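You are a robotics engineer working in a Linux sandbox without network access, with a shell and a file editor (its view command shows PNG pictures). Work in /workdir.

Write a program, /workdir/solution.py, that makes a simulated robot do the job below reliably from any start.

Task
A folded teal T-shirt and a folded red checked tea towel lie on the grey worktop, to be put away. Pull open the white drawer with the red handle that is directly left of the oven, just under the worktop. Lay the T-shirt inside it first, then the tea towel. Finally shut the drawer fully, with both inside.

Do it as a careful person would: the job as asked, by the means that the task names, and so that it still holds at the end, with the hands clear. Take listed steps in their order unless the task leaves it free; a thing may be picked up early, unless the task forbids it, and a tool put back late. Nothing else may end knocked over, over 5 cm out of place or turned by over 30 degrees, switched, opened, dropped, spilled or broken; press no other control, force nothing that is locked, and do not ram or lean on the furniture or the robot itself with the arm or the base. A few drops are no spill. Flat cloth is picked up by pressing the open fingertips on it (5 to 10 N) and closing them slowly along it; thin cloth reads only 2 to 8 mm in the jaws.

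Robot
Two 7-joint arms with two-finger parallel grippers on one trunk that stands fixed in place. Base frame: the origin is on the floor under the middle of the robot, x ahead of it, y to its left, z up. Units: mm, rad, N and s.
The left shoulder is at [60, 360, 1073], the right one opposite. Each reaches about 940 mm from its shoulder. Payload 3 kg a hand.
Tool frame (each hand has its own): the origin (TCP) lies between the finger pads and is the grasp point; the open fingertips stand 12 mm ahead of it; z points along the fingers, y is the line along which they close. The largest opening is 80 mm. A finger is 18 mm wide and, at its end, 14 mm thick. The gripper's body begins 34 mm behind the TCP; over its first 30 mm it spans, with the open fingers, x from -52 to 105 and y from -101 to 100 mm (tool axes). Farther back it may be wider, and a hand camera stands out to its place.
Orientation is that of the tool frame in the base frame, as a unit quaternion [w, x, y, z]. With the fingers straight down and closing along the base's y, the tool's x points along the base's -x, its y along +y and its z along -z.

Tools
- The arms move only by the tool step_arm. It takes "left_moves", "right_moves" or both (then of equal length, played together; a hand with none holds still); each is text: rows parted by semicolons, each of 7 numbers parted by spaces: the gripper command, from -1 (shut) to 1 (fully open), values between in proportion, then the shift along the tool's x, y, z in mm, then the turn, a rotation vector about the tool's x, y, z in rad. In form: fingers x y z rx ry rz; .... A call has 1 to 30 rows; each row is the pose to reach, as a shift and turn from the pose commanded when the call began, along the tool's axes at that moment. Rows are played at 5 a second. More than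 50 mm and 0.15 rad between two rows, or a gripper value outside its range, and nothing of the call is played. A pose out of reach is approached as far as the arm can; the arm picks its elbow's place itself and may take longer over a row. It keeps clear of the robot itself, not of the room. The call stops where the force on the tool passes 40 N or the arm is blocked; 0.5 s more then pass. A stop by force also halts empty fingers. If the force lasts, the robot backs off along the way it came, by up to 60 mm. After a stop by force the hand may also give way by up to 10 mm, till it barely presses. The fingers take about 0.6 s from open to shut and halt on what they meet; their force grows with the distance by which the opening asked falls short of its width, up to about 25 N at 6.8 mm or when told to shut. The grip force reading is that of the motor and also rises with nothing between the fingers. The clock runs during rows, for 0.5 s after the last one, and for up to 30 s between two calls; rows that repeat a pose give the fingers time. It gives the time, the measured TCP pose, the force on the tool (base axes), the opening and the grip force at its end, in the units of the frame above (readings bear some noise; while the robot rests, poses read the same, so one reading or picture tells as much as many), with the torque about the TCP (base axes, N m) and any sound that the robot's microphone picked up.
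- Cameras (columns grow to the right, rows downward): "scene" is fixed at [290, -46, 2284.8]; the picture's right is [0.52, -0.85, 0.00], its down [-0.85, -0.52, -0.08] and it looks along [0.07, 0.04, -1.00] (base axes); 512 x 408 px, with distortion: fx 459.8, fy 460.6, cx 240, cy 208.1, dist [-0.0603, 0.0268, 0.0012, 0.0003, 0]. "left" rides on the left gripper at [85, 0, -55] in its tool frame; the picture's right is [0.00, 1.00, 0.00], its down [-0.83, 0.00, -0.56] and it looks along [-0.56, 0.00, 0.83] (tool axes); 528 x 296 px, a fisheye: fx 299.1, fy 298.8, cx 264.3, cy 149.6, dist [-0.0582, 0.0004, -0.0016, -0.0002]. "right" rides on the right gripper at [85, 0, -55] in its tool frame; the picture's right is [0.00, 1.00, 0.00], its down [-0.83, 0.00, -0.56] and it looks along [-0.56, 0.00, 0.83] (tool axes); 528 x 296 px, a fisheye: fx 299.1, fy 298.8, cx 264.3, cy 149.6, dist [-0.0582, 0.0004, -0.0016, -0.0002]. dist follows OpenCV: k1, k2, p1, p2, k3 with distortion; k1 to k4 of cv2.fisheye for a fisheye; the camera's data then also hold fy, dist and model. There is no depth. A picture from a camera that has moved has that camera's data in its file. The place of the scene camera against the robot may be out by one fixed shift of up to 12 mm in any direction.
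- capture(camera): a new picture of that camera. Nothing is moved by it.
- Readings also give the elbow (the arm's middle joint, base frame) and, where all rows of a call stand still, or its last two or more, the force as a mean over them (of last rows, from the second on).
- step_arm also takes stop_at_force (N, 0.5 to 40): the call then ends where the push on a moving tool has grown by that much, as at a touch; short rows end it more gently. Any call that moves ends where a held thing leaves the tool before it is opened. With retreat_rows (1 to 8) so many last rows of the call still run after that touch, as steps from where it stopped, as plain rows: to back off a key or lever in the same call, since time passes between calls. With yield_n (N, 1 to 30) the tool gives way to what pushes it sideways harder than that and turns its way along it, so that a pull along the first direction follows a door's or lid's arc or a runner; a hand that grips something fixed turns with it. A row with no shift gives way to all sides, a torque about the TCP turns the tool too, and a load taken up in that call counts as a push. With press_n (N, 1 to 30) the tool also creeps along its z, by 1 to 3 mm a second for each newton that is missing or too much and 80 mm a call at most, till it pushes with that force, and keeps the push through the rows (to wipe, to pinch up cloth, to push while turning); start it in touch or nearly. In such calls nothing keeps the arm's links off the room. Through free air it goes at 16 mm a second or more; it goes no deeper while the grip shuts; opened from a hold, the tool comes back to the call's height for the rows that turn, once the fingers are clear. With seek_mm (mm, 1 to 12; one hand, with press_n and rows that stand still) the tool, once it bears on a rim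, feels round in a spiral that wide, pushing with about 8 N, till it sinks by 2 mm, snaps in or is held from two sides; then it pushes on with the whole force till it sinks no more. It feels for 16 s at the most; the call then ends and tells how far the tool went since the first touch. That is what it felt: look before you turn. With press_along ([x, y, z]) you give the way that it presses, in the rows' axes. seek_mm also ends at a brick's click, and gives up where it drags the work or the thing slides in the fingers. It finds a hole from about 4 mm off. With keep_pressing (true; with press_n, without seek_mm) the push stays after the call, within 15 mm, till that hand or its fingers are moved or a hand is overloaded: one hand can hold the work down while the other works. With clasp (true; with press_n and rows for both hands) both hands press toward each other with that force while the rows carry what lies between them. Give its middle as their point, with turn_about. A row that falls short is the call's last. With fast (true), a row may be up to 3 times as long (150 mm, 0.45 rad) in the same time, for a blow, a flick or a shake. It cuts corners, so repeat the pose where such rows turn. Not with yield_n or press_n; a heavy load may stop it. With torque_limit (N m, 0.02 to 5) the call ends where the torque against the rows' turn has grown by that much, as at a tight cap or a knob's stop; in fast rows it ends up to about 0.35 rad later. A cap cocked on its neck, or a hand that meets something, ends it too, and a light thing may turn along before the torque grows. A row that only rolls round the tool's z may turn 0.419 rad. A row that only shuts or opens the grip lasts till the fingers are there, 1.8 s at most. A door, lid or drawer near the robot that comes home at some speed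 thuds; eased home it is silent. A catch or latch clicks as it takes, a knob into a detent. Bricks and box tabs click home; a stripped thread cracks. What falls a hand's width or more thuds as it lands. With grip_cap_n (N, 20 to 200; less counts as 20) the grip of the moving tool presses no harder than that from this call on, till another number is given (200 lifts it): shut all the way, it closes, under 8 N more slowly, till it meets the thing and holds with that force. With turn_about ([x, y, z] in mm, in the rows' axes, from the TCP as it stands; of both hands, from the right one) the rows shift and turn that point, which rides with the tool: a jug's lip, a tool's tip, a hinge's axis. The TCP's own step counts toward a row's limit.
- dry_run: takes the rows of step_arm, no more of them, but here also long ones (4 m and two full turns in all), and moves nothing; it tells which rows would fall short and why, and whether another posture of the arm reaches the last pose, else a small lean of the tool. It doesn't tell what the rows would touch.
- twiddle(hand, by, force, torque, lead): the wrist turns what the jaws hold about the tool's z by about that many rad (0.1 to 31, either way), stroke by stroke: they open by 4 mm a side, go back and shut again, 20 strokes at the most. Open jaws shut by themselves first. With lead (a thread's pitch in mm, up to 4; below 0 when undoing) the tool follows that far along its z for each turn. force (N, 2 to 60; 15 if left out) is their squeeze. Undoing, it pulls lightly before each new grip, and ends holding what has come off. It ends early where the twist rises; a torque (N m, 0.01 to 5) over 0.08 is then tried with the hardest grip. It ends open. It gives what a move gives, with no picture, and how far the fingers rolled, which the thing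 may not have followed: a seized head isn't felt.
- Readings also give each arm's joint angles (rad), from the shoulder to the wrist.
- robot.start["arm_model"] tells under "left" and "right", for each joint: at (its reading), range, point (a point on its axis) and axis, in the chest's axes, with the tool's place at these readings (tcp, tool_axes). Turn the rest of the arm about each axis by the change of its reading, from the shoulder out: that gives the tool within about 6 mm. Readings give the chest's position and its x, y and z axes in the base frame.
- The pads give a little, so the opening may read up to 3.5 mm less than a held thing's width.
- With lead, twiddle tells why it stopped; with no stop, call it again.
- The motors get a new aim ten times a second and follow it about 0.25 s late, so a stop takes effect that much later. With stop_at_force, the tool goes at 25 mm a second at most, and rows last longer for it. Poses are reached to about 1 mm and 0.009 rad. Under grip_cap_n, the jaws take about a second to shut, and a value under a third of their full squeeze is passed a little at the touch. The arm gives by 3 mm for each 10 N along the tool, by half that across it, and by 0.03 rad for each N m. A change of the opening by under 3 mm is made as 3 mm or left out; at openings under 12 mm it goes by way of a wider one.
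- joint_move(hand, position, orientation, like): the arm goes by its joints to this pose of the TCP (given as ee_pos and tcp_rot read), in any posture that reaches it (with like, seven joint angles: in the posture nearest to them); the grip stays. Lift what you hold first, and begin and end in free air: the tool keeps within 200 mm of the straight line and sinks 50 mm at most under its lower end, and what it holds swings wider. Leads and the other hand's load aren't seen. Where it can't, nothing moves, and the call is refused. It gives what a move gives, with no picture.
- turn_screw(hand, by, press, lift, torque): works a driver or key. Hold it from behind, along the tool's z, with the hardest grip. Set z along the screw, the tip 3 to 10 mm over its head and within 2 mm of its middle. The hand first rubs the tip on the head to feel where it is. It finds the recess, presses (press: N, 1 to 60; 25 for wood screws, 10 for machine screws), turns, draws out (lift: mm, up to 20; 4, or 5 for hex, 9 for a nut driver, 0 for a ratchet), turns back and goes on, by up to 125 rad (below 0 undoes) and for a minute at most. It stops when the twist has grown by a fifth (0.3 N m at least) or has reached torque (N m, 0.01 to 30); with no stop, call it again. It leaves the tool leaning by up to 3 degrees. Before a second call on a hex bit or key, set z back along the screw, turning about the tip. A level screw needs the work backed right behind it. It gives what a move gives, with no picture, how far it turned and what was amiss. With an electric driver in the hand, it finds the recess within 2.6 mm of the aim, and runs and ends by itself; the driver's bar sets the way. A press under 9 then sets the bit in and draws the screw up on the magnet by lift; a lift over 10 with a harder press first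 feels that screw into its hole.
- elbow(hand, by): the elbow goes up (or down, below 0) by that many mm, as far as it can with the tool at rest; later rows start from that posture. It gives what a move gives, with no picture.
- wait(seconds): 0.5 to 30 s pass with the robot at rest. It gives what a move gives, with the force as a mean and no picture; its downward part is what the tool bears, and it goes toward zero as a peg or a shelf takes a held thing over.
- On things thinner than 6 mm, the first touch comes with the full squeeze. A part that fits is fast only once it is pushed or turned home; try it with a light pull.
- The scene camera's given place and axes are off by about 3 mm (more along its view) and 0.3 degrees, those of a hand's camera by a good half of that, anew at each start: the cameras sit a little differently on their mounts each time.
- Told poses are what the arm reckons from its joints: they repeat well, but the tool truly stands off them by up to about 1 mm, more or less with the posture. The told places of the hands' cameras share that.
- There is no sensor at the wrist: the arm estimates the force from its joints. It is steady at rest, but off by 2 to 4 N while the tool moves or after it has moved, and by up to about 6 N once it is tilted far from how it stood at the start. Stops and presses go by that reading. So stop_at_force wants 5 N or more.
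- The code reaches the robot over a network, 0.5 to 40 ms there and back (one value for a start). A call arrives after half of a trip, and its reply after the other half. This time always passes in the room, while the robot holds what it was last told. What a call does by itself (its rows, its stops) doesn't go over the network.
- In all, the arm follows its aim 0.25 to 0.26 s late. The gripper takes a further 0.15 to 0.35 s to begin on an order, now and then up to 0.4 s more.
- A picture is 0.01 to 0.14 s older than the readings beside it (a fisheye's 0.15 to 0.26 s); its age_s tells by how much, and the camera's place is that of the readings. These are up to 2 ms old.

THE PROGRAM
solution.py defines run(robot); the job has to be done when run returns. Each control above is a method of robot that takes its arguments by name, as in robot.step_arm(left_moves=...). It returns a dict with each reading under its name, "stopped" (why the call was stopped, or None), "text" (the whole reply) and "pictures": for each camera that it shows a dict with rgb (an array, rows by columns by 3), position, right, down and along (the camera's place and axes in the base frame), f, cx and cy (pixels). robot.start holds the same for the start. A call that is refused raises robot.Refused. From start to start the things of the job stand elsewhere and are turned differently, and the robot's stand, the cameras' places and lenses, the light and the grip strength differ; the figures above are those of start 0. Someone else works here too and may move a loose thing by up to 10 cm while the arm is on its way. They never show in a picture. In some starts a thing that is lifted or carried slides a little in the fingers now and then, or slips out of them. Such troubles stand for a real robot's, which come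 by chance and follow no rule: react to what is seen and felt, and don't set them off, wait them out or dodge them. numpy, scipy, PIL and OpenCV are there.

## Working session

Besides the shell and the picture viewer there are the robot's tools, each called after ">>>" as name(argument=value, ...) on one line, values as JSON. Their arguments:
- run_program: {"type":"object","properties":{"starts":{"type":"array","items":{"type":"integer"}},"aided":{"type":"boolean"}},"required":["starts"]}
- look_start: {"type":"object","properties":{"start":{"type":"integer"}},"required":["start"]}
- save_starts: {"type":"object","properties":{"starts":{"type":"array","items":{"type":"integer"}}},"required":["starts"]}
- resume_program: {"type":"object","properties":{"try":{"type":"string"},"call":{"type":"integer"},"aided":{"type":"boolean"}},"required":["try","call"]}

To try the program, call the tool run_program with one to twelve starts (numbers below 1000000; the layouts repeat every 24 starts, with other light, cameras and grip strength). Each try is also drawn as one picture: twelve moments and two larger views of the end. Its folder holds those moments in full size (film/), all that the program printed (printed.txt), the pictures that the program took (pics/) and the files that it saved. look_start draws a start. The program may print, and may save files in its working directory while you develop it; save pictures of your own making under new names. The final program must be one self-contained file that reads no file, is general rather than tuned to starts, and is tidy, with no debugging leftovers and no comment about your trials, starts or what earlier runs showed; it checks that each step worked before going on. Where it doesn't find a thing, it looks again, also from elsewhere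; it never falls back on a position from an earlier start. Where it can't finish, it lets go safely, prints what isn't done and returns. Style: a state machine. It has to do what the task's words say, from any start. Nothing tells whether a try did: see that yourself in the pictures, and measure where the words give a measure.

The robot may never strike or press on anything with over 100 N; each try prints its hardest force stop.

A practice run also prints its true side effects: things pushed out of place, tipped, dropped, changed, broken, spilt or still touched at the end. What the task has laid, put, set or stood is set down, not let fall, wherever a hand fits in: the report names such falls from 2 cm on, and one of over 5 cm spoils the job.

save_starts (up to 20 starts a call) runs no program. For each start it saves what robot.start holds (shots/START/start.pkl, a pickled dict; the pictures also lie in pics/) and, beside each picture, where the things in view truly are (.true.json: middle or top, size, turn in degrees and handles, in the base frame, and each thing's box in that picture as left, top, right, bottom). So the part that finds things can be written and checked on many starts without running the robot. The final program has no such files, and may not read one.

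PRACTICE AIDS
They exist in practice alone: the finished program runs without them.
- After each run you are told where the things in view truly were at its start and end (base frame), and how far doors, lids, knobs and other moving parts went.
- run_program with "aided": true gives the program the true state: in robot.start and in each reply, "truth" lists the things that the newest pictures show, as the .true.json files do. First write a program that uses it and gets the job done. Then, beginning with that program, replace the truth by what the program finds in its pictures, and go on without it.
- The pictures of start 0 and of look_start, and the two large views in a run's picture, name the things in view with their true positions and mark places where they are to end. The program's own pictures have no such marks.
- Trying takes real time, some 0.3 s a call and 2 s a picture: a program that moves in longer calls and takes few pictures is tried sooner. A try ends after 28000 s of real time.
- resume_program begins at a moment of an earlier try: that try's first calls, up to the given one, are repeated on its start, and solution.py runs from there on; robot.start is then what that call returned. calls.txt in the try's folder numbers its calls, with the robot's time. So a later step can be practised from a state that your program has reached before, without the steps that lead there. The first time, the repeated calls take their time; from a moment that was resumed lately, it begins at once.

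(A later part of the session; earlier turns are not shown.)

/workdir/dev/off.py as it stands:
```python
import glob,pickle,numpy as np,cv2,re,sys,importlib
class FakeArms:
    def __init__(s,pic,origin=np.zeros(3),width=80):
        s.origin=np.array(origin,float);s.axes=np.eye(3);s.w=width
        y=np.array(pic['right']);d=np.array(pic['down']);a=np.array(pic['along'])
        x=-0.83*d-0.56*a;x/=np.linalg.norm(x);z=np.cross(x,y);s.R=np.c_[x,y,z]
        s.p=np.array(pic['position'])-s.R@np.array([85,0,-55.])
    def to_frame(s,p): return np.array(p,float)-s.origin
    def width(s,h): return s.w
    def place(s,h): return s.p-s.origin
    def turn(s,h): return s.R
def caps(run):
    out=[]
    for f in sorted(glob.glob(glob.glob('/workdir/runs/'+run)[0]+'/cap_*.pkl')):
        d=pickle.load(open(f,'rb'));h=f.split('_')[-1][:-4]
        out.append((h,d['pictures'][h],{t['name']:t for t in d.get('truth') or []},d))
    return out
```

>>> run_program(starts=[104,129,155,180,206,231,256,281,308,334,359,365])

```text
start 104: the program ran to its end; ended at 140 s after 83 calls; force stops 0; side effects: none; picture: runs/013_start104/film.png
truly, at the start (base frame, mm): cooker side drawer middle [858.0, -130.0, 778.0], slid to 0.0 (shut 0.0, open 405.0); t-shirt middle [838.0, 132.0, 903.0], its own corners (two of the hem, then the upper outer ends) [[1024.0, 87.0, 898.0], [1026.0, 176.0, 898.0], [874.0, 66.0, 903.0], [885.0, 196.0, 899.0]], the middle of its top edge [993.0, 131.0, 896.0], 28% lying open; tea towel middle [850.0, -229.0, 893.0], its own corners [[683.0, -115.0, 891.0], [685.0, -119.0, 893.0], [691.0, -118.0, 894.0], [696.0, -118.0, 896.0]], 27% lying open; oven mode dial middle [643.0, -440.0, 807.0], turned to -0.0 degrees (shut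 0.0, open 270.0); hob power key middle [744.0, -580.0, 896.0], slid to -0.0 (shut 0.0, open 2.0); hob minus key middle [744.0, -620.0, 896.0], slid to -0.0 (shut 0.0, open 2.0); hob plus key middle [744.0, -660.0, 896.0], slid to -0.0 (shut 0.0, open 2.0)
truly, at the end (base frame, mm): cooker side drawer middle [858.0, -130.0, 778.0], slid to 0.1 (shut 0.0, open 405.0); oven mode dial middle [643.0, -440.0, 807.0], turned to -0.0 degrees (shut 0.0, open 270.0)
truly, parts that move: cooker side drawer slides from 0 (shut) to 405 (open) mm: 0 at the start, 0 to 400.8 on the way, 0.1 at the end; oven mode dial turns from 0 (shut) to 270 (open) degrees: -0 at the start, -0 to -0 on the way, -0 at the end; hob power key slides from 0 (shut) to 2 (open) mm: -0 at the start, -0 to -0 on the way, -0 at the end; hob minus key slides from 0 (shut) to 2 (open) mm: -0 at the start, -0 to -0 on the way, -0 at the end; hob plus key slides from 0 (shut) to 2 (open) mm: -0 at the start, -0 to -0 on the way, -0 at the end; cooker side door turns from 0 (shut) to 92 (open) degrees: 0 at the start, 0 to 0 on the way, 0 at the end; dishwasher start button slides from 0 (shut) to 2 (open) mm: -0 at the start, -0 to -0 on the way, -0 at the end; moka pot lid turns from 0 (shut) to 105 (open) degrees: -0 at the start, -0 to -0 on the way, -0 at the end
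The T-shirt and the tea towel are in the drawer, and it is shut.

start 129: the program ran to its end; ended at 139 s after 86 calls; force stops 0; side effects: none; picture: runs/013_start129/film.png
truly, at the start (base frame, mm): cooker side drawer middle [858.0, -80.0, 778.0], slid to 0.0 (shut 0.0, open 405.0); t-shirt middle [838.0, 182.0, 903.0], its own corners (two of the hem, then the upper outer ends) [[1024.0, 137.0, 898.0], [1026.0, 226.0, 898.0], [874.0, 116.0, 903.0], [885.0, 247.0, 899.0]], the middle of its top edge [993.0, 181.0, 896.0], 28% lying open; tea towel middle [850.0, -178.0, 893.0], its own corners [[683.0, -64.0, 891.0], [685.0, -69.0, 893.0], [692.0, -68.0, 894.0], [696.0, -68.0, 896.0]], 27% lying open; oven mode dial middle [644.0, -390.0, 807.0], turned to -0.0 degrees (shut 0.0, open 270.0); hob power key middle [744.0, -530.0, 896.0], slid to -0.0 (shut 0.0, open 2.0); hob minus key middle [744.0, -570.0, 896.0], slid to -0.0 (shut 0.0, open 2.0); hob plus key middle [744.0, -610.0, 896.0], slid to -0.0 (shut 0.0, open 2.0); dishwasher start button middle [647.0, 562.0, 771.0], slid to -0.0 (shut 0.0, open 2.0); hob one zone key middle [744.0, -670.0, 896.0], slid to -0.0 (shut 0.0, open 2.0)
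truly, at the end (base frame, mm): cooker side drawer middle [858.0, -80.0, 778.0], slid to 0.0 (shut 0.0, open 405.0); oven mode dial middle [644.0, -390.0, 807.0], turned to -0.0 degrees (shut 0.0, open 270.0)
truly, parts that move: cooker side drawer slides from 0 (shut) to 405 (open) mm: 0 at the start, 0 to 395.5 on the way, 0 at the end; oven mode dial turns from 0 (shut) to 270 (open) degrees: -0 at the start, -0 to -0 on the way, -0 at the end; hob power key slides from 0 (shut) to 2 (open) mm: -0 at the start, -0 to -0 on the way, -0 at the end; hob minus key slides from 0 (shut) to 2 (open) mm: -0 at the start, -0 to -0 on the way, -0 at the end; hob plus key slides from 0 (shut) to 2 (open) mm: -0 at the start, -0 to -0 on the way, -0 at the end; dishwasher start button slides from 0 (shut) to 2 (open) mm: -0 at the start, -0 to -0 on the way, -0 at the end; hob one zone key slides from 0 (shut) to 2 (open) mm: -0 at the start, -0 to -0 on the way, -0 at the end; cooker side door turns from 0 (shut) to 92 (open) degrees: 0 at the start, 0 to 0 on the way, 0 at the end
The T-shirt and the tea towel are in the drawer, and it is shut.

start 155: the program ran to its end; ended at 130 s after 81 calls; force stops 0; side effects: none; picture: runs/013_start155/film.png
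truly, at the start (base frame, mm): cooker side drawer middle [858.0, -130.0, 778.0], slid to 0.0 (shut 0.0, open 405.0); t-shirt middle [838.0, 132.0, 903.0], its own corners (two of the hem, then the upper outer ends) [[1024.0, 87.0, 898.0], [1026.0, 176.0, 898.0], [874.0, 66.0, 903.0], [885.0, 197.0, 899.0]], the middle of its top edge [993.0, 131.0, 896.0], 28% lying open; tea towel middle [850.0, -228.0, 893.0], its own corners [[683.0, -114.0, 891.0], [685.0, -119.0, 893.0], [692.0, -118.0, 894.0], [696.0, -118.0, 896.0]], 27% lying open; oven mode dial middle [644.0, -440.0, 807.0], turned to 0.0 degrees (shut 0.0, open 270.0); hob power key middle [744.0, -580.0, 896.0], slid to -0.0 (shut 0.0, open 2.0); hob minus key middle [744.0, -620.0, 896.0], slid to -0.0 (shut 0.0, open 2.0); hob plus key middle [744.0, -660.0, 896.0], slid to -0.0 (shut 0.0, open 2.0)
truly, at the end (base frame, mm): cooker side drawer middle [858.0, -130.0, 778.0], slid to 0.2 (shut 0.0, open 405.0); oven mode dial middle [644.0, -440.0, 807.0], turned to 0.0 degrees (shut 0.0, open 270.0)
truly, parts that move: cooker side drawer slides from 0 (shut) to 405 (open) mm: 0 at the start, 0 to 396.9 on the way, 0.2 at the end; oven mode dial turns from 0 (shut) to 270 (open) degrees: 0 at the start, 0 to 0 on the way, 0 at the end; hob power key slides from 0 (shut) to 2 (open) mm: -0 at the start, -0 to -0 on the way, -0 at the end; hob minus key slides from 0 (shut) to 2 (open) mm: -0 at the start, -0 to -0 on the way, -0 at the end; hob plus key slides from 0 (shut) to 2 (open) mm: -0 at the start, -0 to -0 on the way, -0 at the end; cooker side door turns from 0 (shut) to 92 (open) degrees: 0 at the start, 0 to 0 on the way, 0 at the end; dishwasher start button slides from 0 (shut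) to 2 (open) mm: -0 at the start, -0 to -0 on the way, -0 at the end; moka pot lid turns from 0 (shut) to 105 (open) degrees: -0 at the start, -0 to -0 on the way, -0 at the end
The T-shirt and the tea towel are in the drawer, and it is shut.

start 180: the program ran to its end; ended at 126 s after 84 calls; force stops 0; side effects: none; picture: runs/013_start180/film.png
truly, at the start (base frame, mm): cooker side drawer middle [758.0, 20.0, 778.0], slid to 0.0 (shut 0.0, open 405.0); t-shirt middle [738.0, 282.0, 903.0], its own corners (two of the hem, then the upper outer ends) [[924.0, 237.0, 898.0], [926.0, 326.0, 898.0], [774.0, 216.0, 903.0], [785.0, 347.0, 899.0]], the middle of its top edge [893.0, 281.0, 896.0], 28% lying open; tea towel middle [750.0, -78.0, 893.0], its own corners [[583.0, 36.0, 891.0], [585.0, 31.0, 893.0], [592.0, 32.0, 894.0], [596.0, 32.0, 896.0]], 27% lying open; oven mode dial middle [544.0, -290.0, 807.0], turned to -0.0 degrees (shut 0.0, open 270.0); hob power key middle [644.0, -430.0, 896.0], slid to -0.0 (shut 0.0, open 2.0); hob minus key middle [644.0, -470.0, 896.0], slid to -0.0 (shut 0.0, open 2.0); moka pot middle [805.0, -415.0, 940.0], turned -105.0 degrees; hob plus key middle [644.0, -510.0, 896.0], slid to -0.0 (shut 0.0, open 2.0); moka pot top middle [799.0, -439.0, 1034.0], turned -105.0 degrees; moka pot lid middle [804.0, -415.0, 1087.0], turned to -0.0 degrees (shut 0.0, open 105.0); hob one zone key middle [644.0, -570.0, 896.0], slid to -0.0 (shut 0.0, open 2.0); hob two zone key middle [644.0, -610.0, 896.0], slid to -0.0 (shut 0.0, open 2.0)
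truly, at the end (base frame, mm): cooker side drawer middle [758.0, 20.0, 778.0], slid to 0.2 (shut 0.0, open 405.0); oven mode dial middle [544.0, -290.0, 807.0], turned to -0.0 degrees (shut 0.0, open 270.0); hob power key middle [644.0, -430.0, 896.0], slid to -0.0 (shut 0.0, open 2.0); hob minus key middle [644.0, -470.0, 896.0], slid to -0.0 (shut 0.0, open 2.0)
truly, parts that move: cooker side drawer slides from 0 (shut) to 405 (open) mm: 0 at the start, 0 to 366 on the way, 0.2 at the end; oven mode dial turns from 0 (shut) to 270 (open) degrees: -0 at the start, -0 to -0 on the way, -0 at the end; hob power key slides from 0 (shut) to 2 (open) mm: -0 at the start, -0 to -0 on the way, -0 at the end; hob minus key slides from 0 (shut) to 2 (open) mm: -0 at the start, -0 to -0 on the way, -0 at the end; hob plus key slides from 0 (shut) to 2 (open) mm: -0 at the start, -0 to -0 on the way, -0 at the end; moka pot lid turns from 0 (shut) to 105 (open) degrees: -0 at the start, -0 to -0 on the way, -0 at the end; hob one zone key slides from 0 (shut) to 2 (open) mm: -0 at the start, -0 to -0 on the way, -0 at the end; hob two zone key slides from 0 (shut) to 2 (open) mm: -0 at the start, -0 to -0 on the way, -0 at the end
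The T-shirt and the tea towel are in the drawer, and it is shut.

start 206: the program ran to its end; ended at 141 s after 84 calls; force stops 0; side effects: none; picture: runs/013_start206/film.png
truly, at the start (base frame, mm): cooker side drawer middle [758.0, -80.0, 778.0], slid to 0.0 (shut 0.0, open 405.0); t-shirt middle [738.0, 182.0, 903.0], its own corners (two of the hem, then the upper outer ends) [[924.0, 137.0, 898.0], [926.0, 226.0, 898.0], [774.0, 116.0, 903.0], [785.0, 247.0, 899.0]], the middle of its top edge [893.0, 181.0, 896.0], 28% lying open; tea towel middle [750.0, -178.0, 893.0], its own corners [[583.0, -64.0, 891.0], [585.0, -69.0, 893.0], [592.0, -68.0, 894.0], [596.0, -68.0, 896.0]], 27% lying open; oven mode dial middle [544.0, -390.0, 807.0], turned to -0.0 degrees (shut 0.0, open 270.0); hob power key middle [644.0, -530.0, 896.0], slid to -0.0 (shut 0.0, open 2.0); hob minus key middle [644.0, -570.0, 896.0], slid to -0.0 (shut 0.0, open 2.0); hob plus key middle [644.0, -610.0, 896.0], slid to -0.0 (shut 0.0, open 2.0); moka pot middle [805.0, -515.0, 940.0], turned -105.0 degrees; moka pot top middle [799.0, -539.0, 1034.0], turned -105.0 degrees; moka pot lid middle [804.0, -515.0, 1087.0], turned to -0.0 degrees (shut 0.0, open 105.0); hob one zone key middle [644.0, -670.0, 896.0], slid to -0.0 (shut 0.0, open 2.0); hob two zone key middle [644.0, -710.0, 896.0], slid to -0.0 (shut 0.0, open 2.0); oven temperature dial middle [544.0, -730.0, 807.0], turned to 0.0 degrees (shut 0.0, open 260.0); hob three zone key middle [644.0, -750.0, 896.0], slid to -0.0 (shut 0.0, open 2.0)
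truly, at the end (base frame, mm): cooker side drawer middle [758.0, -80.0, 778.0], slid to 0.0 (shut 0.0, open 405.0); oven mode dial middle [544.0, -390.0, 807.0], turned to -0.0 degrees (shut 0.0, open 270.0)
truly, parts that move: cooker side drawer slides from 0 (shut) to 405 (open) mm: 0 at the start, 0 to 365.5 on the way, 0 at the end; oven mode dial turns from 0 (shut) to 270 (open) degrees: -0 at the start, -0 to -0 on the way, -0 at the end; hob power key slides from 0 (shut) to 2 (open) mm: -0 at the start, -0 to -0 on the way, -0 at the end; hob minus key slides from 0 (shut) to 2 (open) mm: -0 at the start, -0 to -0 on the way, -0 at the end; hob plus key slides from 0 (shut) to 2 (open) mm: -0 at the start, -0 to -0 on the way, -0 at the end; moka pot lid turns from 0 (shut) to 105 (open) degrees: -0 at the start, -0 to -0 on the way, -0 at the end; hob one zone key slides from 0 (shut) to 2 (open) mm: -0 at the start, -0 to -0 on the way, -0 at the end; hob two zone key slides from 0 (shut) to 2 (open) mm: -0 at the start, -0 to -0 on the way, -0 at the end
The T-shirt and the tea towel are in the drawer, and it is shut.

start 231: the program ran to its end; ended at 137 s after 85 calls; force stops 0; side effects: none; picture: runs/013_start231/film.png
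truly, at the start (base frame, mm): t-shirt middle [738.0, 282.0, 903.0], its own corners (two of the hem, then the upper outer ends) [[924.0, 237.0, 898.0], [926.0, 326.0, 898.0], [774.0, 216.0, 903.0], [785.0, 347.0, 899.0]], the middle of its top edge [893.0, 281.0, 896.0], 28% lying open; tea towel middle [750.0, -78.0, 893.0], its own corners [[583.0, 36.0, 891.0], [585.0, 31.0, 893.0], [592.0, 32.0, 894.0], [596.0, 32.0, 896.0]], 27% lying open; moka pot top middle [711.0, -439.0, 1034.0], turned -105.0 degrees; moka pot lid middle [716.0, -415.0, 1087.0], turned to -0.0 degrees (shut 0.0, open 105.0); moka pot middle [717.0, -415.0, 940.0], turned -105.0 degrees; hob power key middle [644.0, -430.0, 896.0], slid to -0.0 (shut 0.0, open 2.0); hob minus key middle [644.0, -470.0, 896.0], slid to -0.0 (shut 0.0, open 2.0); hob plus key middle [644.0, -510.0, 896.0], slid to -0.0 (shut 0.0, open 2.0); hob one zone key middle [644.0, -570.0, 896.0], slid to -0.0 (shut 0.0, open 2.0)
truly, at the end (base frame, mm): cooker side drawer middle [758.0, 20.0, 778.0], slid to 0.0 (shut 0.0, open 405.0); oven mode dial middle [544.0, -290.0, 807.0], turned to 0.0 degrees (shut 0.0, open 270.0); hob power key middle [644.0, -430.0, 896.0], slid to -0.0 (shut 0.0, open 2.0); hob minus key middle [644.0, -470.0, 896.0], slid to -0.0 (shut 0.0, open 2.0); moka pot middle [717.0, -415.0, 940.0], turned -105.0 degrees; moka pot top middle [711.0, -439.0, 1034.0], turned -105.0 degrees
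truly, parts that move: moka pot lid turns from 0 (shut) to 105 (open) degrees: -0 at the start, -0 to -0 on the way, -0 at the end; hob power key slides from 0 (shut) to 2 (open) mm: -0 at the start, -0 to -0 on the way, -0 at the end; hob minus key slides from 0 (shut) to 2 (open) mm: -0 at the start, -0 to -0 on the way, -0 at the end; hob plus key slides from 0 (shut) to 2 (open) mm: -0 at the start, -0 to -0 on the way, -0 at the end; hob one zone key slides from 0 (shut) to 2 (open) mm: -0 at the start, -0 to -0 on the way, -0 at the end; cooker side drawer slides from 0 (shut) to 405 (open) mm: 0 at the start, 0 to 365.9 on the way, 0 at the end; oven mode dial turns from 0 (shut) to 270 (open) degrees: 0 at the start, 0 to 0 on the way, 0 at the end; dishwasher start button slides from 0 (shut) to 2 (open) mm: -0 at the start, -0 to -0 on the way, -0 at the end
The T-shirt and the tea towel are in the drawer, and it is shut.

start 256: the program ran to its end; ended at 142 s after 89 calls; force stops 0; side effects: none; picture: runs/013_start256/film.png
truly, at the start (base frame, mm): cooker side drawer middle [858.0, -30.0, 778.0], slid to 0.0 (shut 0.0, open 405.0); t-shirt middle [838.0, 232.0, 903.0], its own corners (two of the hem, then the upper outer ends) [[1024.0, 187.0, 898.0], [1026.0, 276.0, 898.0], [874.0, 166.0, 903.0], [885.0, 297.0, 899.0]], the middle of its top edge [993.0, 231.0, 896.0], 28% lying open; tea towel middle [850.0, -128.0, 893.0], its own corners [[683.0, -14.0, 891.0], [685.0, -19.0, 893.0], [692.0, -18.0, 894.0], [696.0, -18.0, 896.0]], 27% lying open; oven mode dial middle [644.0, -340.0, 807.0], turned to 0.0 degrees (shut 0.0, open 270.0); hob power key middle [744.0, -480.0, 896.0], slid to -0.0 (shut 0.0, open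 2.0); hob minus key middle [744.0, -520.0, 896.0], slid to -0.0 (shut 0.0, open 2.0); hob plus key middle [744.0, -560.0, 896.0], slid to -0.0 (shut 0.0, open 2.0); moka pot middle [905.0, -465.0, 940.0], turned -105.0 degrees; hob one zone key middle [744.0, -620.0, 896.0], slid to -0.0 (shut 0.0, open 2.0); hob two zone key middle [744.0, -660.0, 896.0], slid to -0.0 (shut 0.0, open 2.0)
truly, at the end (base frame, mm): cooker side drawer middle [858.0, -30.0, 778.0], slid to 0.0 (shut 0.0, open 405.0); oven mode dial middle [644.0, -340.0, 807.0], turned to 0.0 degrees (shut 0.0, open 270.0)
truly, parts that move: cooker side drawer slides from 0 (shut) to 405 (open) mm: 0 at the start, 0 to 397.9 on the way, 0 at the end; oven mode dial turns from 0 (shut) to 270 (open) degrees: 0 at the start, 0 to 0 on the way, 0 at the end; hob power key slides from 0 (shut) to 2 (open) mm: -0 at the start, -0 to -0 on the way, -0 at the end; hob minus key slides from 0 (shut) to 2 (open) mm: -0 at the start, -0 to -0 on the way, -0 at the end; hob plus key slides from 0 (shut) to 2 (open) mm: -0 at the start, -0 to -0 on the way, -0 at the end; hob one zone key slides from 0 (shut) to 2 (open) mm: -0 at the start, -0 to -0 on the way, -0 at the end; hob two zone key slides from 0 (shut) to 2 (open) mm: -0 at the start, -0 to -0 on the way, -0 at the end; oven temperature dial turns from 0 (shut) to 260 (open) degrees: 0 at the start, 0 to 0 on the way, 0 at the end
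The T-shirt and the tea towel are in the drawer, and it is shut.

start 281: the program ran to its end; ended at 133 s after 84 calls; force stops 0; side effects: none; picture: runs/013_start281/film.png
truly, at the start (base frame, mm): cooker side drawer middle [858.0, -80.0, 778.0], slid to 0.0 (shut 0.0, open 405.0); t-shirt middle [838.0, 182.0, 903.0], its own corners (two of the hem, then the upper outer ends) [[1024.0, 137.0, 898.0], [1026.0, 226.0, 898.0], [874.0, 116.0, 903.0], [885.0, 247.0, 899.0]], the middle of its top edge [993.0, 181.0, 896.0], 28% lying open; tea towel middle [850.0, -178.0, 893.0], its own corners [[683.0, -64.0, 891.0], [685.0, -69.0, 893.0], [692.0, -68.0, 894.0], [696.0, -68.0, 896.0]], 27% lying open; oven mode dial middle [644.0, -390.0, 807.0], turned to 0.0 degrees (shut 0.0, open 270.0); hob power key middle [744.0, -530.0, 896.0], slid to -0.0 (shut 0.0, open 2.0); hob minus key middle [744.0, -570.0, 896.0], slid to -0.0 (shut 0.0, open 2.0); hob plus key middle [744.0, -610.0, 896.0], slid to -0.0 (shut 0.0, open 2.0); hob one zone key middle [744.0, -670.0, 896.0], slid to -0.0 (shut 0.0, open 2.0); moka pot top middle [899.0, -539.0, 1034.0], turned -105.0 degrees; moka pot lid middle [904.0, -515.0, 1087.0], turned to -0.0 degrees (shut 0.0, open 105.0); moka pot middle [905.0, -515.0, 940.0], turned -105.0 degrees
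truly, at the end (base frame, mm): cooker side drawer middle [858.0, -80.0, 778.0], slid to 0.0 (shut 0.0, open 405.0); oven mode dial middle [644.0, -390.0, 807.0], turned to 0.0 degrees (shut 0.0, open 270.0)
truly, parts that move: cooker side drawer slides from 0 (shut) to 405 (open) mm: 0 at the start, 0 to 397.4 on the way, 0 at the end; oven mode dial turns from 0 (shut) to 270 (open) degrees: 0 at the start, 0 to 0 on the way, 0 at the end; hob power key slides from 0 (shut) to 2 (open) mm: -0 at the start, -0 to -0 on the way, -0 at the end; hob minus key slides from 0 (shut) to 2 (open) mm: -0 at the start, -0 to -0 on the way, -0 at the end; hob plus key slides from 0 (shut) to 2 (open) mm: -0 at the start, -0 to -0 on the way, -0 at the end; hob one zone key slides from 0 (shut) to 2 (open) mm: -0 at the start, -0 to -0 on the way, -0 at the end; moka pot lid turns from 0 (shut) to 105 (open) degrees: -0 at the start, -0 to -0 on the way, -0 at the end; cooker side door turns from 0 (shut) to 92 (open) degrees: 0 at the start, 0 to 0 on the way, 0 at the end
The T-shirt and the tea towel are in the drawer, and it is shut.

start 308: the program ran to its end; ended at 135 s after 89 calls; force stops 0; side effects: none; picture: runs/013_start308/film.png
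truly, at the start (base frame, mm): cooker side drawer middle [808.0, 70.0, 778.0], slid to 0.0 (shut 0.0, open 405.0); t-shirt middle [788.0, 332.0, 903.0], its own corners (two of the hem, then the upper outer ends) [[974.0, 287.0, 898.0], [976.0, 376.0, 898.0], [824.0, 266.0, 903.0], [835.0, 397.0, 899.0]], the middle of its top edge [943.0, 331.0, 896.0], 28% lying open; tea towel middle [800.0, -28.0, 893.0], its own corners [[633.0, 86.0, 891.0], [635.0, 81.0, 893.0], [642.0, 82.0, 894.0], [646.0, 82.0, 896.0]], 27% lying open; oven mode dial middle [594.0, -240.0, 807.0], turned to 0.0 degrees (shut 0.0, open 270.0); hob power key middle [694.0, -380.0, 896.0], slid to -0.0 (shut 0.0, open 2.0); hob minus key middle [694.0, -420.0, 896.0], slid to -0.0 (shut 0.0, open 2.0); moka pot middle [855.0, -365.0, 940.0], turned -105.0 degrees; hob plus key middle [694.0, -460.0, 896.0], slid to -0.0 (shut 0.0, open 2.0); dishwasher start button middle [597.0, 712.0, 771.0], slid to -0.0 (shut 0.0, open 2.0); hob one zone key middle [694.0, -520.0, 896.0], slid to -0.0 (shut 0.0, open 2.0)
truly, at the end (base frame, mm): cooker side drawer middle [808.0, 70.0, 778.0], slid to 0.0 (shut 0.0, open 405.0); oven mode dial middle [594.0, -240.0, 807.0], turned to 0.0 degrees (shut 0.0, open 270.0); hob power key middle [694.0, -380.0, 896.0], slid to -0.0 (shut 0.0, open 2.0); hob minus key middle [694.0, -420.0, 896.0], slid to -0.0 (shut 0.0, open 2.0)
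truly, parts that move: cooker side drawer slides from 0 (shut) to 405 (open) mm: 0 at the start, 0 to 399.4 on the way, 0 at the end; oven mode dial turns from 0 (shut) to 270 (open) degrees: 0 at the start, 0 to 0 on the way, 0 at the end; hob power key slides from 0 (shut) to 2 (open) mm: -0 at the start, -0 to -0 on the way, -0 at the end; hob minus key slides from 0 (shut) to 2 (open) mm: -0 at the start, -0 to -0 on the way, -0 at the end; hob plus key slides from 0 (shut) to 2 (open) mm: -0 at the start, -0 to -0 on the way, -0 at the end; dishwasher start button slides from 0 (shut) to 2 (open) mm: -0 at the start, -0 to -0 on the way, -0 at the end; hob one zone key slides from 0 (shut) to 2 (open) mm: -0 at the start, -0 to -0 on the way, -0 at the end; cooker side door turns from 0 (shut) to 92 (open) degrees: 0 at the start, 0 to 0 on the way, 0 at the end
The T-shirt and the tea towel are in the drawer, and it is shut.

start 334: the program ran to its end; ended at 131 s after 88 calls; force stops 0; side effects: none; picture: runs/013_start334/film.png
truly, at the start (base frame, mm): cooker side drawer middle [758.0, 20.0, 778.0], slid to 0.0 (shut 0.0, open 405.0); t-shirt middle [738.0, 282.0, 903.0], its own corners (two of the hem, then the upper outer ends) [[924.0, 237.0, 898.0], [926.0, 326.0, 898.0], [774.0, 216.0, 903.0], [785.0, 347.0, 899.0]], the middle of its top edge [893.0, 281.0, 896.0], 28% lying open; tea towel middle [750.0, -78.0, 893.0], its own corners [[583.0, 36.0, 891.0], [585.0, 31.0, 893.0], [592.0, 32.0, 894.0], [596.0, 32.0, 896.0]], 27% lying open; oven mode dial middle [544.0, -290.0, 807.0], turned to -0.0 degrees (shut 0.0, open 270.0); hob power key middle [644.0, -430.0, 896.0], slid to -0.0 (shut 0.0, open 2.0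); hob minus key middle [644.0, -470.0, 896.0], slid to -0.0 (shut 0.0, open 2.0); hob plus key middle [644.0, -510.0, 896.0], slid to -0.0 (shut 0.0, open 2.0); moka pot middle [846.0, -415.0, 940.0], turned -105.0 degrees; moka pot top middle [840.0, -439.0, 1034.0], turned -105.0 degrees; hob one zone key middle [644.0, -570.0, 896.0], slid to -0.0 (shut 0.0, open 2.0); hob two zone key middle [644.0, -610.0, 896.0], slid to -0.0 (shut 0.0, open 2.0); oven temperature dial middle [544.0, -630.0, 807.0], turned to -0.0 degrees (shut 0.0, open 260.0); hob three zone key middle [644.0, -650.0, 896.0], slid to -0.0 (shut 0.0, open 2.0)
truly, at the end (base frame, mm): cooker side drawer middle [758.0, 20.0, 778.0], slid to 0.0 (shut 0.0, open 405.0); oven mode dial middle [544.0, -290.0, 807.0], turned to -0.0 degrees (shut 0.0, open 270.0); hob power key middle [644.0, -430.0, 896.0], slid to -0.0 (shut 0.0, open 2.0); hob minus key middle [644.0, -470.0, 896.0], slid to -0.0 (shut 0.0, open 2.0)
truly, parts that move: cooker side drawer slides from 0 (shut) to 405 (open) mm: 0 at the start, 0 to 365.3 on the way, 0 at the end; oven mode dial turns from 0 (shut) to 270 (open) degrees: -0 at the start, -0 to -0 on the way, -0 at the end; hob power key slides from 0 (shut) to 2 (open) mm: -0 at the start, -0 to -0 on the way, -0 at the end; hob minus key slides from 0 (shut) to 2 (open) mm: -0 at the start, -0 to -0 on the way, -0 at the end; hob plus key slides from 0 (shut) to 2 (open) mm: -0 at the start, -0 to -0 on the way, -0 at the end; hob one zone key slides from 0 (shut) to 2 (open) mm: -0 at the start, -0 to -0 on the way, -0 at the end; hob two zone key slides from 0 (shut) to 2 (open) mm: -0 at the start, -0 to -0 on the way, -0 at the end; oven temperature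 dial turns from 0 (shut) to 260 (open) degrees: -0 at the start, -0 to -0 on the way, -0 at the end
The T-shirt and the tea towel are in the drawer, and it is shut.

start 359: the program ran to its end; ended at 135 s after 84 calls; force stops 0; side effects: none; picture: runs/013_start359/film.png
truly, at the start (base frame, mm): cooker side drawer middle [758.0, -130.0, 778.0], slid to 0.0 (shut 0.0, open 405.0); t-shirt middle [738.0, 132.0, 903.0], its own corners (two of the hem, then the upper outer ends) [[924.0, 87.0, 898.0], [926.0, 176.0, 898.0], [774.0, 66.0, 903.0], [785.0, 197.0, 899.0]], the middle of its top edge [893.0, 131.0, 896.0], 28% lying open; tea towel middle [750.0, -228.0, 893.0], its own corners [[583.0, -114.0, 891.0], [585.0, -119.0, 893.0], [592.0, -118.0, 894.0], [596.0, -118.0, 896.0]], 27% lying open; oven mode dial middle [544.0, -440.0, 807.0], turned to 0.0 degrees (shut 0.0, open 270.0); hob power key middle [644.0, -580.0, 896.0], slid to -0.0 (shut 0.0, open 2.0); hob minus key middle [644.0, -620.0, 896.0], slid to -0.0 (shut 0.0, open 2.0); hob plus key middle [644.0, -660.0, 896.0], slid to -0.0 (shut 0.0, open 2.0); moka pot middle [805.0, -565.0, 940.0], turned -105.0 degrees; moka pot top middle [799.0, -589.0, 1034.0], turned -105.0 degrees; hob one zone key middle [644.0, -720.0, 896.0], slid to -0.0 (shut 0.0, open 2.0); moka pot lid middle [804.0, -565.0, 1087.0], turned to -0.0 degrees (shut 0.0, open 105.0)
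truly, at the end (base frame, mm): cooker side drawer middle [758.0, -130.0, 778.0], slid to 0.0 (shut 0.0, open 405.0); oven mode dial middle [544.0, -440.0, 807.0], turned to 0.0 degrees (shut 0.0, open 270.0)
truly, parts that move: cooker side drawer slides from 0 (shut) to 405 (open) mm: 0 at the start, 0 to 366.1 on the way, 0 at the end; oven mode dial turns from 0 (shut) to 270 (open) degrees: 0 at the start, 0 to 0 on the way, 0 at the end; hob power key slides from 0 (shut) to 2 (open) mm: -0 at the start, -0 to -0 on the way, -0 at the end; hob minus key slides from 0 (shut) to 2 (open) mm: -0 at the start, -0 to -0 on the way, -0 at the end; hob plus key slides from 0 (shut) to 2 (open) mm: -0 at the start, -0 to -0 on the way, -0 at the end; hob one zone key slides from 0 (shut) to 2 (open) mm: -0 at the start, -0 to -0 on the way, -0 at the end; moka pot lid turns from 0 (shut) to 105 (open) degrees: -0 at the start, -0 to -0 on the way, -0 at the end; cooker side door turns from 0 (shut) to 92 (open) degrees: 0 at the start, 0 to 0 on the way, 0 at the end
The T-shirt and the tea towel are in the drawer, and it is shut.

start 365: the program ran to its end; ended at 123 s after 81 calls; force stops 0; side effects: none; picture: runs/013_start365/film.png
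truly, at the start (base frame, mm): cooker side drawer middle [758.0, 20.0, 778.0], slid to 0.0 (shut 0.0, open 405.0); t-shirt middle [738.0, 282.0, 903.0], its own corners (two of the hem, then the upper outer ends) [[924.0, 237.0, 898.0], [926.0, 326.0, 898.0], [774.0, 216.0, 903.0], [785.0, 347.0, 899.0]], the middle of its top edge [893.0, 281.0, 896.0], 28% lying open; tea towel middle [750.0, -78.0, 893.0], its own corners [[583.0, 36.0, 891.0], [585.0, 31.0, 893.0], [592.0, 32.0, 894.0], [596.0, 32.0, 896.0]], 27% lying open; oven mode dial middle [544.0, -290.0, 807.0], turned to -0.0 degrees (shut 0.0, open 270.0); hob power key middle [644.0, -430.0, 896.0], slid to -0.0 (shut 0.0, open 2.0); hob minus key middle [644.0, -470.0, 896.0], slid to -0.0 (shut 0.0, open 2.0); hob plus key middle [644.0, -510.0, 896.0], slid to -0.0 (shut 0.0, open 2.0); moka pot top middle [799.0, -439.0, 1034.0], turned -105.0 degrees; moka pot lid middle [804.0, -415.0, 1087.0], turned to -0.0 degrees (shut 0.0, open 105.0); moka pot middle [805.0, -415.0, 940.0], turned -105.0 degrees; hob one zone key middle [644.0, -570.0, 896.0], slid to -0.0 (shut 0.0, open 2.0); hob two zone key middle [644.0, -610.0, 896.0], slid to -0.0 (shut 0.0, open 2.0)
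truly, at the end (base frame, mm): cooker side drawer middle [758.0, 20.0, 778.0], slid to 0.0 (shut 0.0, open 405.0); oven mode dial middle [544.0, -290.0, 807.0], turned to -0.0 degrees (shut 0.0, open 270.0); hob power key middle [644.0, -430.0, 896.0], slid to -0.0 (shut 0.0, open 2.0); hob minus key middle [644.0, -470.0, 896.0], slid to -0.0 (shut 0.0, open 2.0)
truly, parts that move: cooker side drawer slides from 0 (shut) to 405 (open) mm: 0 at the start, 0 to 365.7 on the way, 0 at the end; oven mode dial turns from 0 (shut) to 270 (open) degrees: -0 at the start, -0 to -0 on the way, -0 at the end; hob power key slides from 0 (shut) to 2 (open) mm: -0 at the start, -0 to -0 on the way, -0 at the end; hob minus key slides from 0 (shut) to 2 (open) mm: -0 at the start, -0 to -0 on the way, -0 at the end; hob plus key slides from 0 (shut) to 2 (open) mm: -0 at the start, -0 to -0 on the way, -0 at the end; moka pot lid turns from 0 (shut) to 105 (open) degrees: -0 at the start, -0 to -0 on the way, -0 at the end; hob one zone key slides from 0 (shut) to 2 (open) mm: -0 at the start, -0 to -0 on the way, -0 at the end; hob two zone key slides from 0 (shut) to 2 (open) mm: -0 at the start, -0 to -0 on the way, -0 at the end
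The T-shirt and the tea towel are in the drawer, and it is shut.
```

```bash
cd /workdir/dev; cat > r6.py <<'E'
# contact sheet: both inspections (left camera) + the last right view, for each run of a batch
import sys,glob,json,cv2,numpy as np,os
from off import FakeArms
ims=[]
runs=sorted(glob.glob('/workdir/runs/%s_*'%sys.argv[1]))
if len(sys.argv)>2: runs=eval('runs['+sys.argv[2]+']')
for r in runs:
    row=[]
    fs=sorted(glob.glob(r+'/pics/*_left.png'))
    for f in fs:
        d=json.load(open(f[:-4]+'.json'));fa=FakeArms(d)
        if abs(fa.R[0,2]+np.sin(np.radians(5)))<0.03 and abs(fa.p[2]-1080)<6: row.append(cv2.imread(f)[20:280,60:400])
    n=len(row);row=[row[0],row[-1]] if row else [np.zeros((260,340,3),'u1')]*2
    row.append(cv2.imread(sorted(glob.glob(r+'/pics/*_right.png'))[-1])[20:280,130:470])
    row=[cv2.resize(im,(262,200),interpolation=cv2.INTER_AREA) for im in row]
    row=[(255*(im/255.)**0.7).astype('u1') if im.mean()<70 else im.copy() for im in row]
    cv2.putText(row[0],'%s (%d)'%(os.path.basename(r)[9:],n),(5,18),0,0.6,(0,255,255),2)
    ims.append(np.hstack(row))
while len(ims)%2: ims.append(ims[0]*0)
cv2.imwrite('t.png',np.vstack([np.hstack(ims[i:i+2]) for i in range(0,len(ims),2)]))
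E
python3 r6.py 013
cat > r7.py <<'E'
import sys,glob,re,numpy as np
for r in sorted(glob.glob('/workdir/runs/%s_*'%sys.argv[1])):
    st=None;seq=[];fm={};w={};k=0;snd=[]
    for l in open(r+'/log.txt'):
        if l.startswith('===='): st=l.split()[1];seq.append(st);k+=1
        m=re.match(r'\s+([lr]) p=\[(.*?)\] F=\[(.*?)\] w=(\S+)',l)
        if m:
            F=np.linalg.norm([float(x) for x in m[3].split()]);fm[st]=max(fm.get(st,0),F)
            if st in('lift','carry'): w.setdefault((k,st),[]).append(m[4])
        if 'heard' in l: snd.append(st+':'+l.split('heard:')[1].strip()[:20])
        if 'STOP' in l and st not in('feel_handle','push'): snd.append(st+':STOP')
        if 'REFUSED' in l: snd.append(st+':REFUSED')
    s=' '.join(seq).replace('find pinch lift carry lay inspect','C').replace('survey feel_handle take_handle pull','O').replace('take_handle push verify','S')
    print(r[-8:],s,'| F',{a:int(b) for a,b in fm.items() if b>10},'| w',[' '.join(v) for v in w.values()],snd)
E
python3 r7.py 013
```

```text
Traceback (most recent call last):
  File "/workdir/dev/r7.py", line 4, in <module>
    for l in open(r+'/log.txt'):
             ~~~~^^^^^^^^^^^^^^
FileNotFoundError: [Errno 2] No such file or directory: '/workdir/runs/013_start104/log.txt'
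```

View /workdir/dev/t.png

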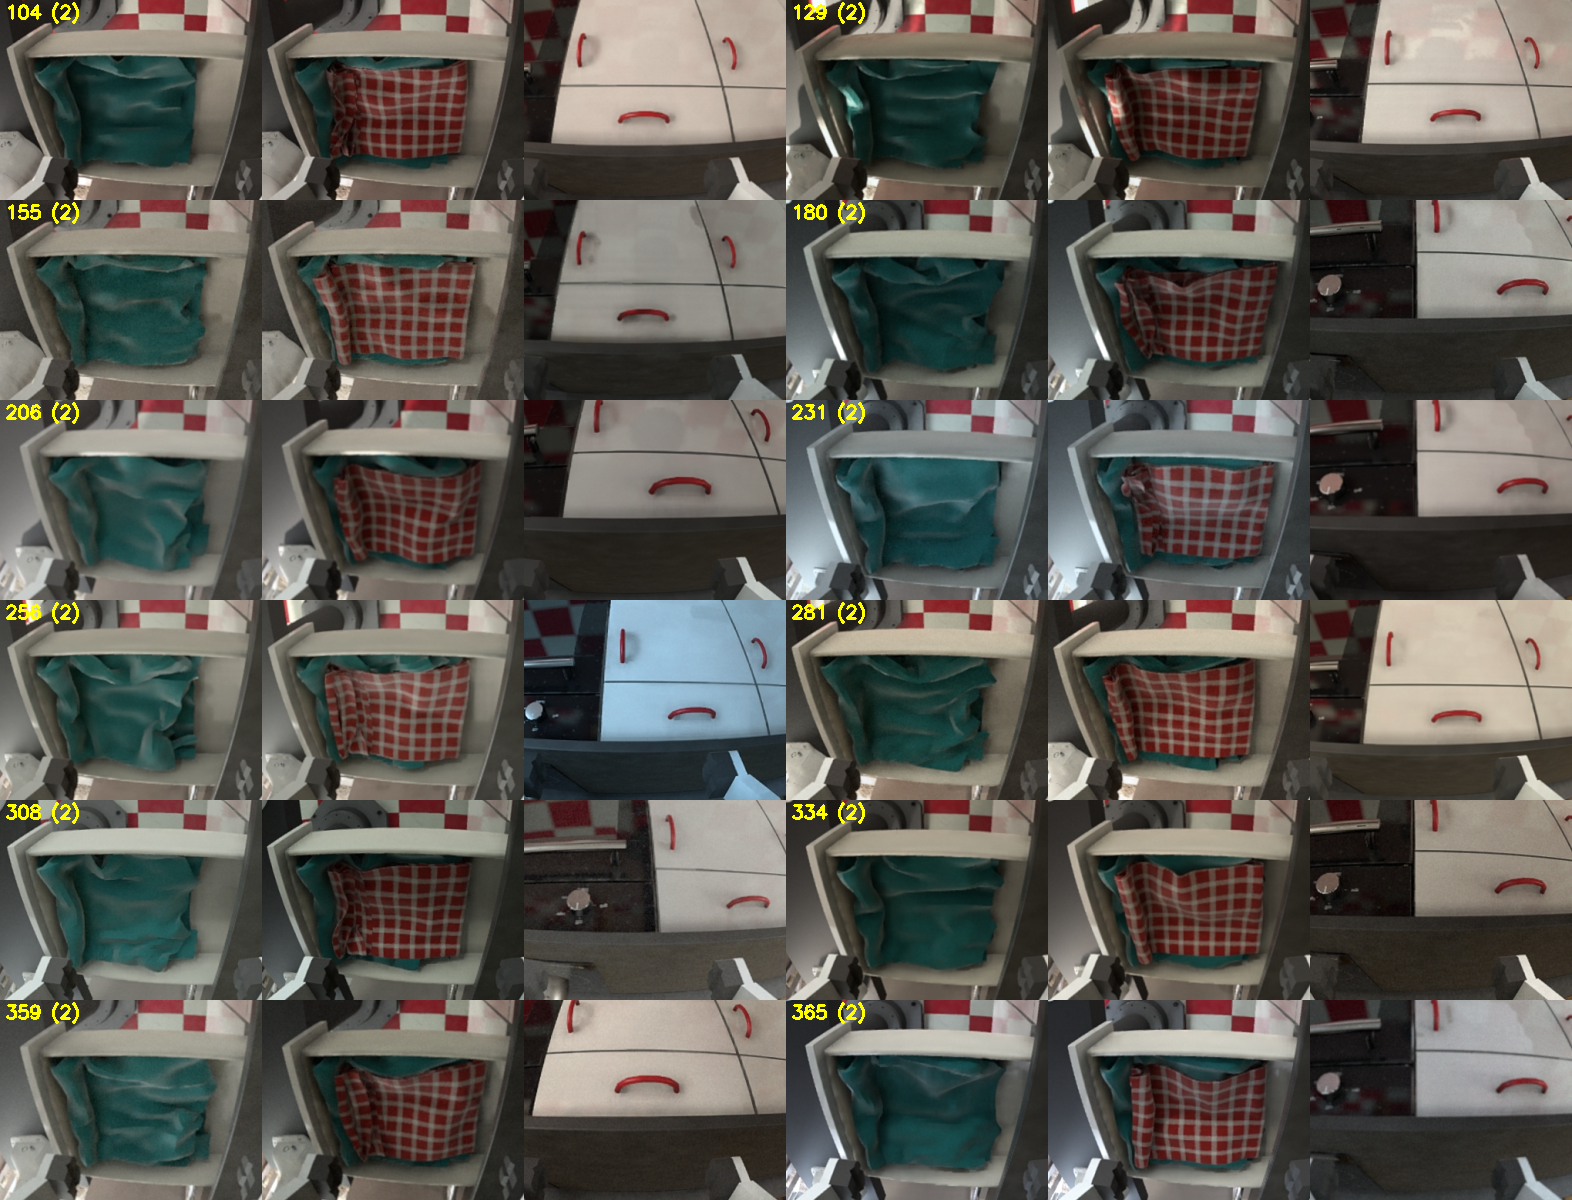

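```bash
cd /workdir/runs; for r in 013_*; do echo -n "${r:9} "; awk '{c=substr($4,1,1); if($4=="step_arm")c="s"; if($4=="joint_move")c="J"; if($4=="capture")c="C"; if($4=="dry_run")c="d"; printf "%s",c} END{print ""}' $r/calls.txt; done; cd ../dev; cat p1.py p2.py p3.py > c.py; awk 'length>115{print FILENAME":"FNR": "length}' c.py; python3 - <<'E'
import ast,re
s=open('/workdir/dev/c.py').read();t=ast.parse(s)
names=set()
for n in ast.walk(t):
    if isinstance(n,(ast.FunctionDef,ast.ClassDef)): names.add(n.name)
    if isinstance(n,ast.Name) and isinstance(n.ctx,ast.Store): names.add(n.id)
    if isinstance(n,ast.Attribute) and isinstance(n.ctx,ast.Store): names.add(n.attr)
    if isinstance(n,ast.alias): names.add(n.asname or n.name)
print([n for n in names if len(re.findall(r'\b'+n+r'\b',s))<2])
E
```

```text
104 ssCCssssCsssssssssssssssCCddsCCsssssssssssCCsCCddsCCsssssssssssCCsJssCsssssssssssCC
129 ssCCssssCsssssssssssssssCCddsCCssssssssssssCCsCCsCCddsCCssssssssssCCsJssCsssssssssssCC
155 ssCCssssCsssssssssssssssCCddsCCssssssssssCCsCCddsCCssssssssssCCsJssCsssssssssssCC
180 ssCCssssCsssssssssssssssCCddsCCsssssssssssssCCsCCddsCCssssssssssCCsJssCsssssssssssCC
206 ssCCssssCsssssssssssssssCCddsCCssssssssssssCCsCCddsCCsssssssssssCCsJssCsssssssssssCC
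231 ssCCssssCsssssssssssssssCCddsCCsssssssssssCCsCCsCCddsCCssssssssssCCsJssCsssssssssssCC
256 ssCCssssCsssssssssssssssCCddsCCssssssssssssssCCsCCsCCddsCCsssssssssssCCsJssCsssssssssssCC
281 ssCCssssCsssssssssssssssCCddsCCssssssssssCCsCCsCCddsCCssssssssssCCsJssCsssssssssssCC
308 ssCCssssCsssssssssssssssCCsCCddsCCssssssssssssCCsCCsCCddsCCssssssssssCCsJssCsssssssssssCC
334 ssCCssssCsssssssssssssssCCsCCddsCCssssssssssCCsCCsCCddsCCsssssssssssCCsJssCsssssssssssCC
359 ssCCssssCsssssssssssssssCCddsCCsssssssssssssCCsCCddsCCssssssssssCCsJssCsssssssssssCC
365 ssCCssssCsssssssssssssssCCddsCCssssssssssCCsCCddsCCssssssssssCCsJssCsssssssssssCC
c.py:224: 117
c.py:252: 118
c.py:301: 120
c.py:769: 116
c.py:909: 120
['lift', 'push', 'feel_handle', 'pull', 'take_handle', 'verify', 'carry', 'lay', 'tuck', 'inspect', 'gather', 'give_up']
```

```bash
cd /workdir/dev; sed -n 30,46p ../runs/013_start256/calls.txt | tr '\n' ';'; echo; grep -h "STOP" ../runs/01[01]_*/log.txt | grep -v "stop_at_force" | cut -c1-330 | head -8; cat e8.py
```

```text
30 41.0 s capture;31 41.1 s capture;32 43.6 s step_arm;33 45.5 s step_arm;34 48.8 s step_arm;35 50.0 s step_arm;36 51.1 s step_arm;37 53.1 s step_arm;38 55.7 s step_arm;39 58.6 s step_arm;40 61.6 s step_arm;41 68.1 s step_arm;42 69.9 s step_arm;43 71.1 s step_arm;44 72.3 s step_arm;45 74.5 s step_arm;46 74.6 s capture;
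#34 step_arm {'left_moves': 6, 'right_moves': 6, 'press_n': 8} t=42.4 real=90  STOP stopped in row 3 (right hand): the held thing left the tool; the commanded pose is now the measured one ~left joints allow a turn about the tool's z of: [1.396, -4.363] ~right joints allow a turn about the tool's z of: [2.618, -2.967] ~stopped in
#35 step_arm {'left_moves': 6, 'right_moves': 6, 'press_n': 8} t=43.4 real=31  STOP stopped in row 1 (right hand): the held thing left the tool; the commanded pose is now the measured one ~left joints allow a turn about the tool's z of: [1.396, -4.363] ~right joints allow a turn about the tool's z of: [2.618, -2.967] ~stopped in
#36 step_arm {'left_moves': 6, 'right_moves': 6, 'press_n': 8} t=44.7 real=30  STOP stopped in row 2 (right hand): the held thing left the tool; the commanded pose is now the measured one ~left joints allow a turn about the tool's z of: [1.396, -4.363] ~right joints allow a turn about the tool's z of: [2.793, -2.967] ~stopped in
#14 step_arm {'left_moves': 3} t=21.7 real=4  STOP stopped in row 3 (left hand): the held thing left the tool; the commanded pose is now the measured one ~left joints allow a turn about the tool's z of: [4.538, -1.047] ~stopped in row 3 (left hand): the held thing left the tool; the commanded pose is now the measured one
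#60 step_arm {'left_moves': 6, 'press_n': 8, 'press_along': [0.1437, 0.0041, 0.9896]} t=89.4 real=36  STOP in row 2 (left hand): the held thing left the tool; the commanded pose is now the 
#84 step_arm {'left_moves': 6, 'right_moves': 6, 'press_n': 8, 'press_along': [0.3118, 0.0003, 0.9486]} t=124.4 real=29  STOP in row 4 (right hand): the held thing left the tool; the commanded pose is now the
#39 step_arm {'left_moves': 6, 'right_moves': 6, 'press_n': 8, 'press_along': [0.407, 0.0027, 0.903]} t=49.8 real=74  STOP in row 3 (left hand): the held thing left the tool; the commanded pose is now the 
#63 step_arm {'left_moves': 6, 'right_moves': 6, 'press_n': 8, 'press_along': [0.3125, 0.0021, 0.9485]} t=87.0 real=47  STOP in row 4 (right hand): the held thing left the tool; the commanded pose is now the
def run(robot):
    robot = _Spy(robot); j = Job(robot)
    _trace(j, robot)
    j.run()
```

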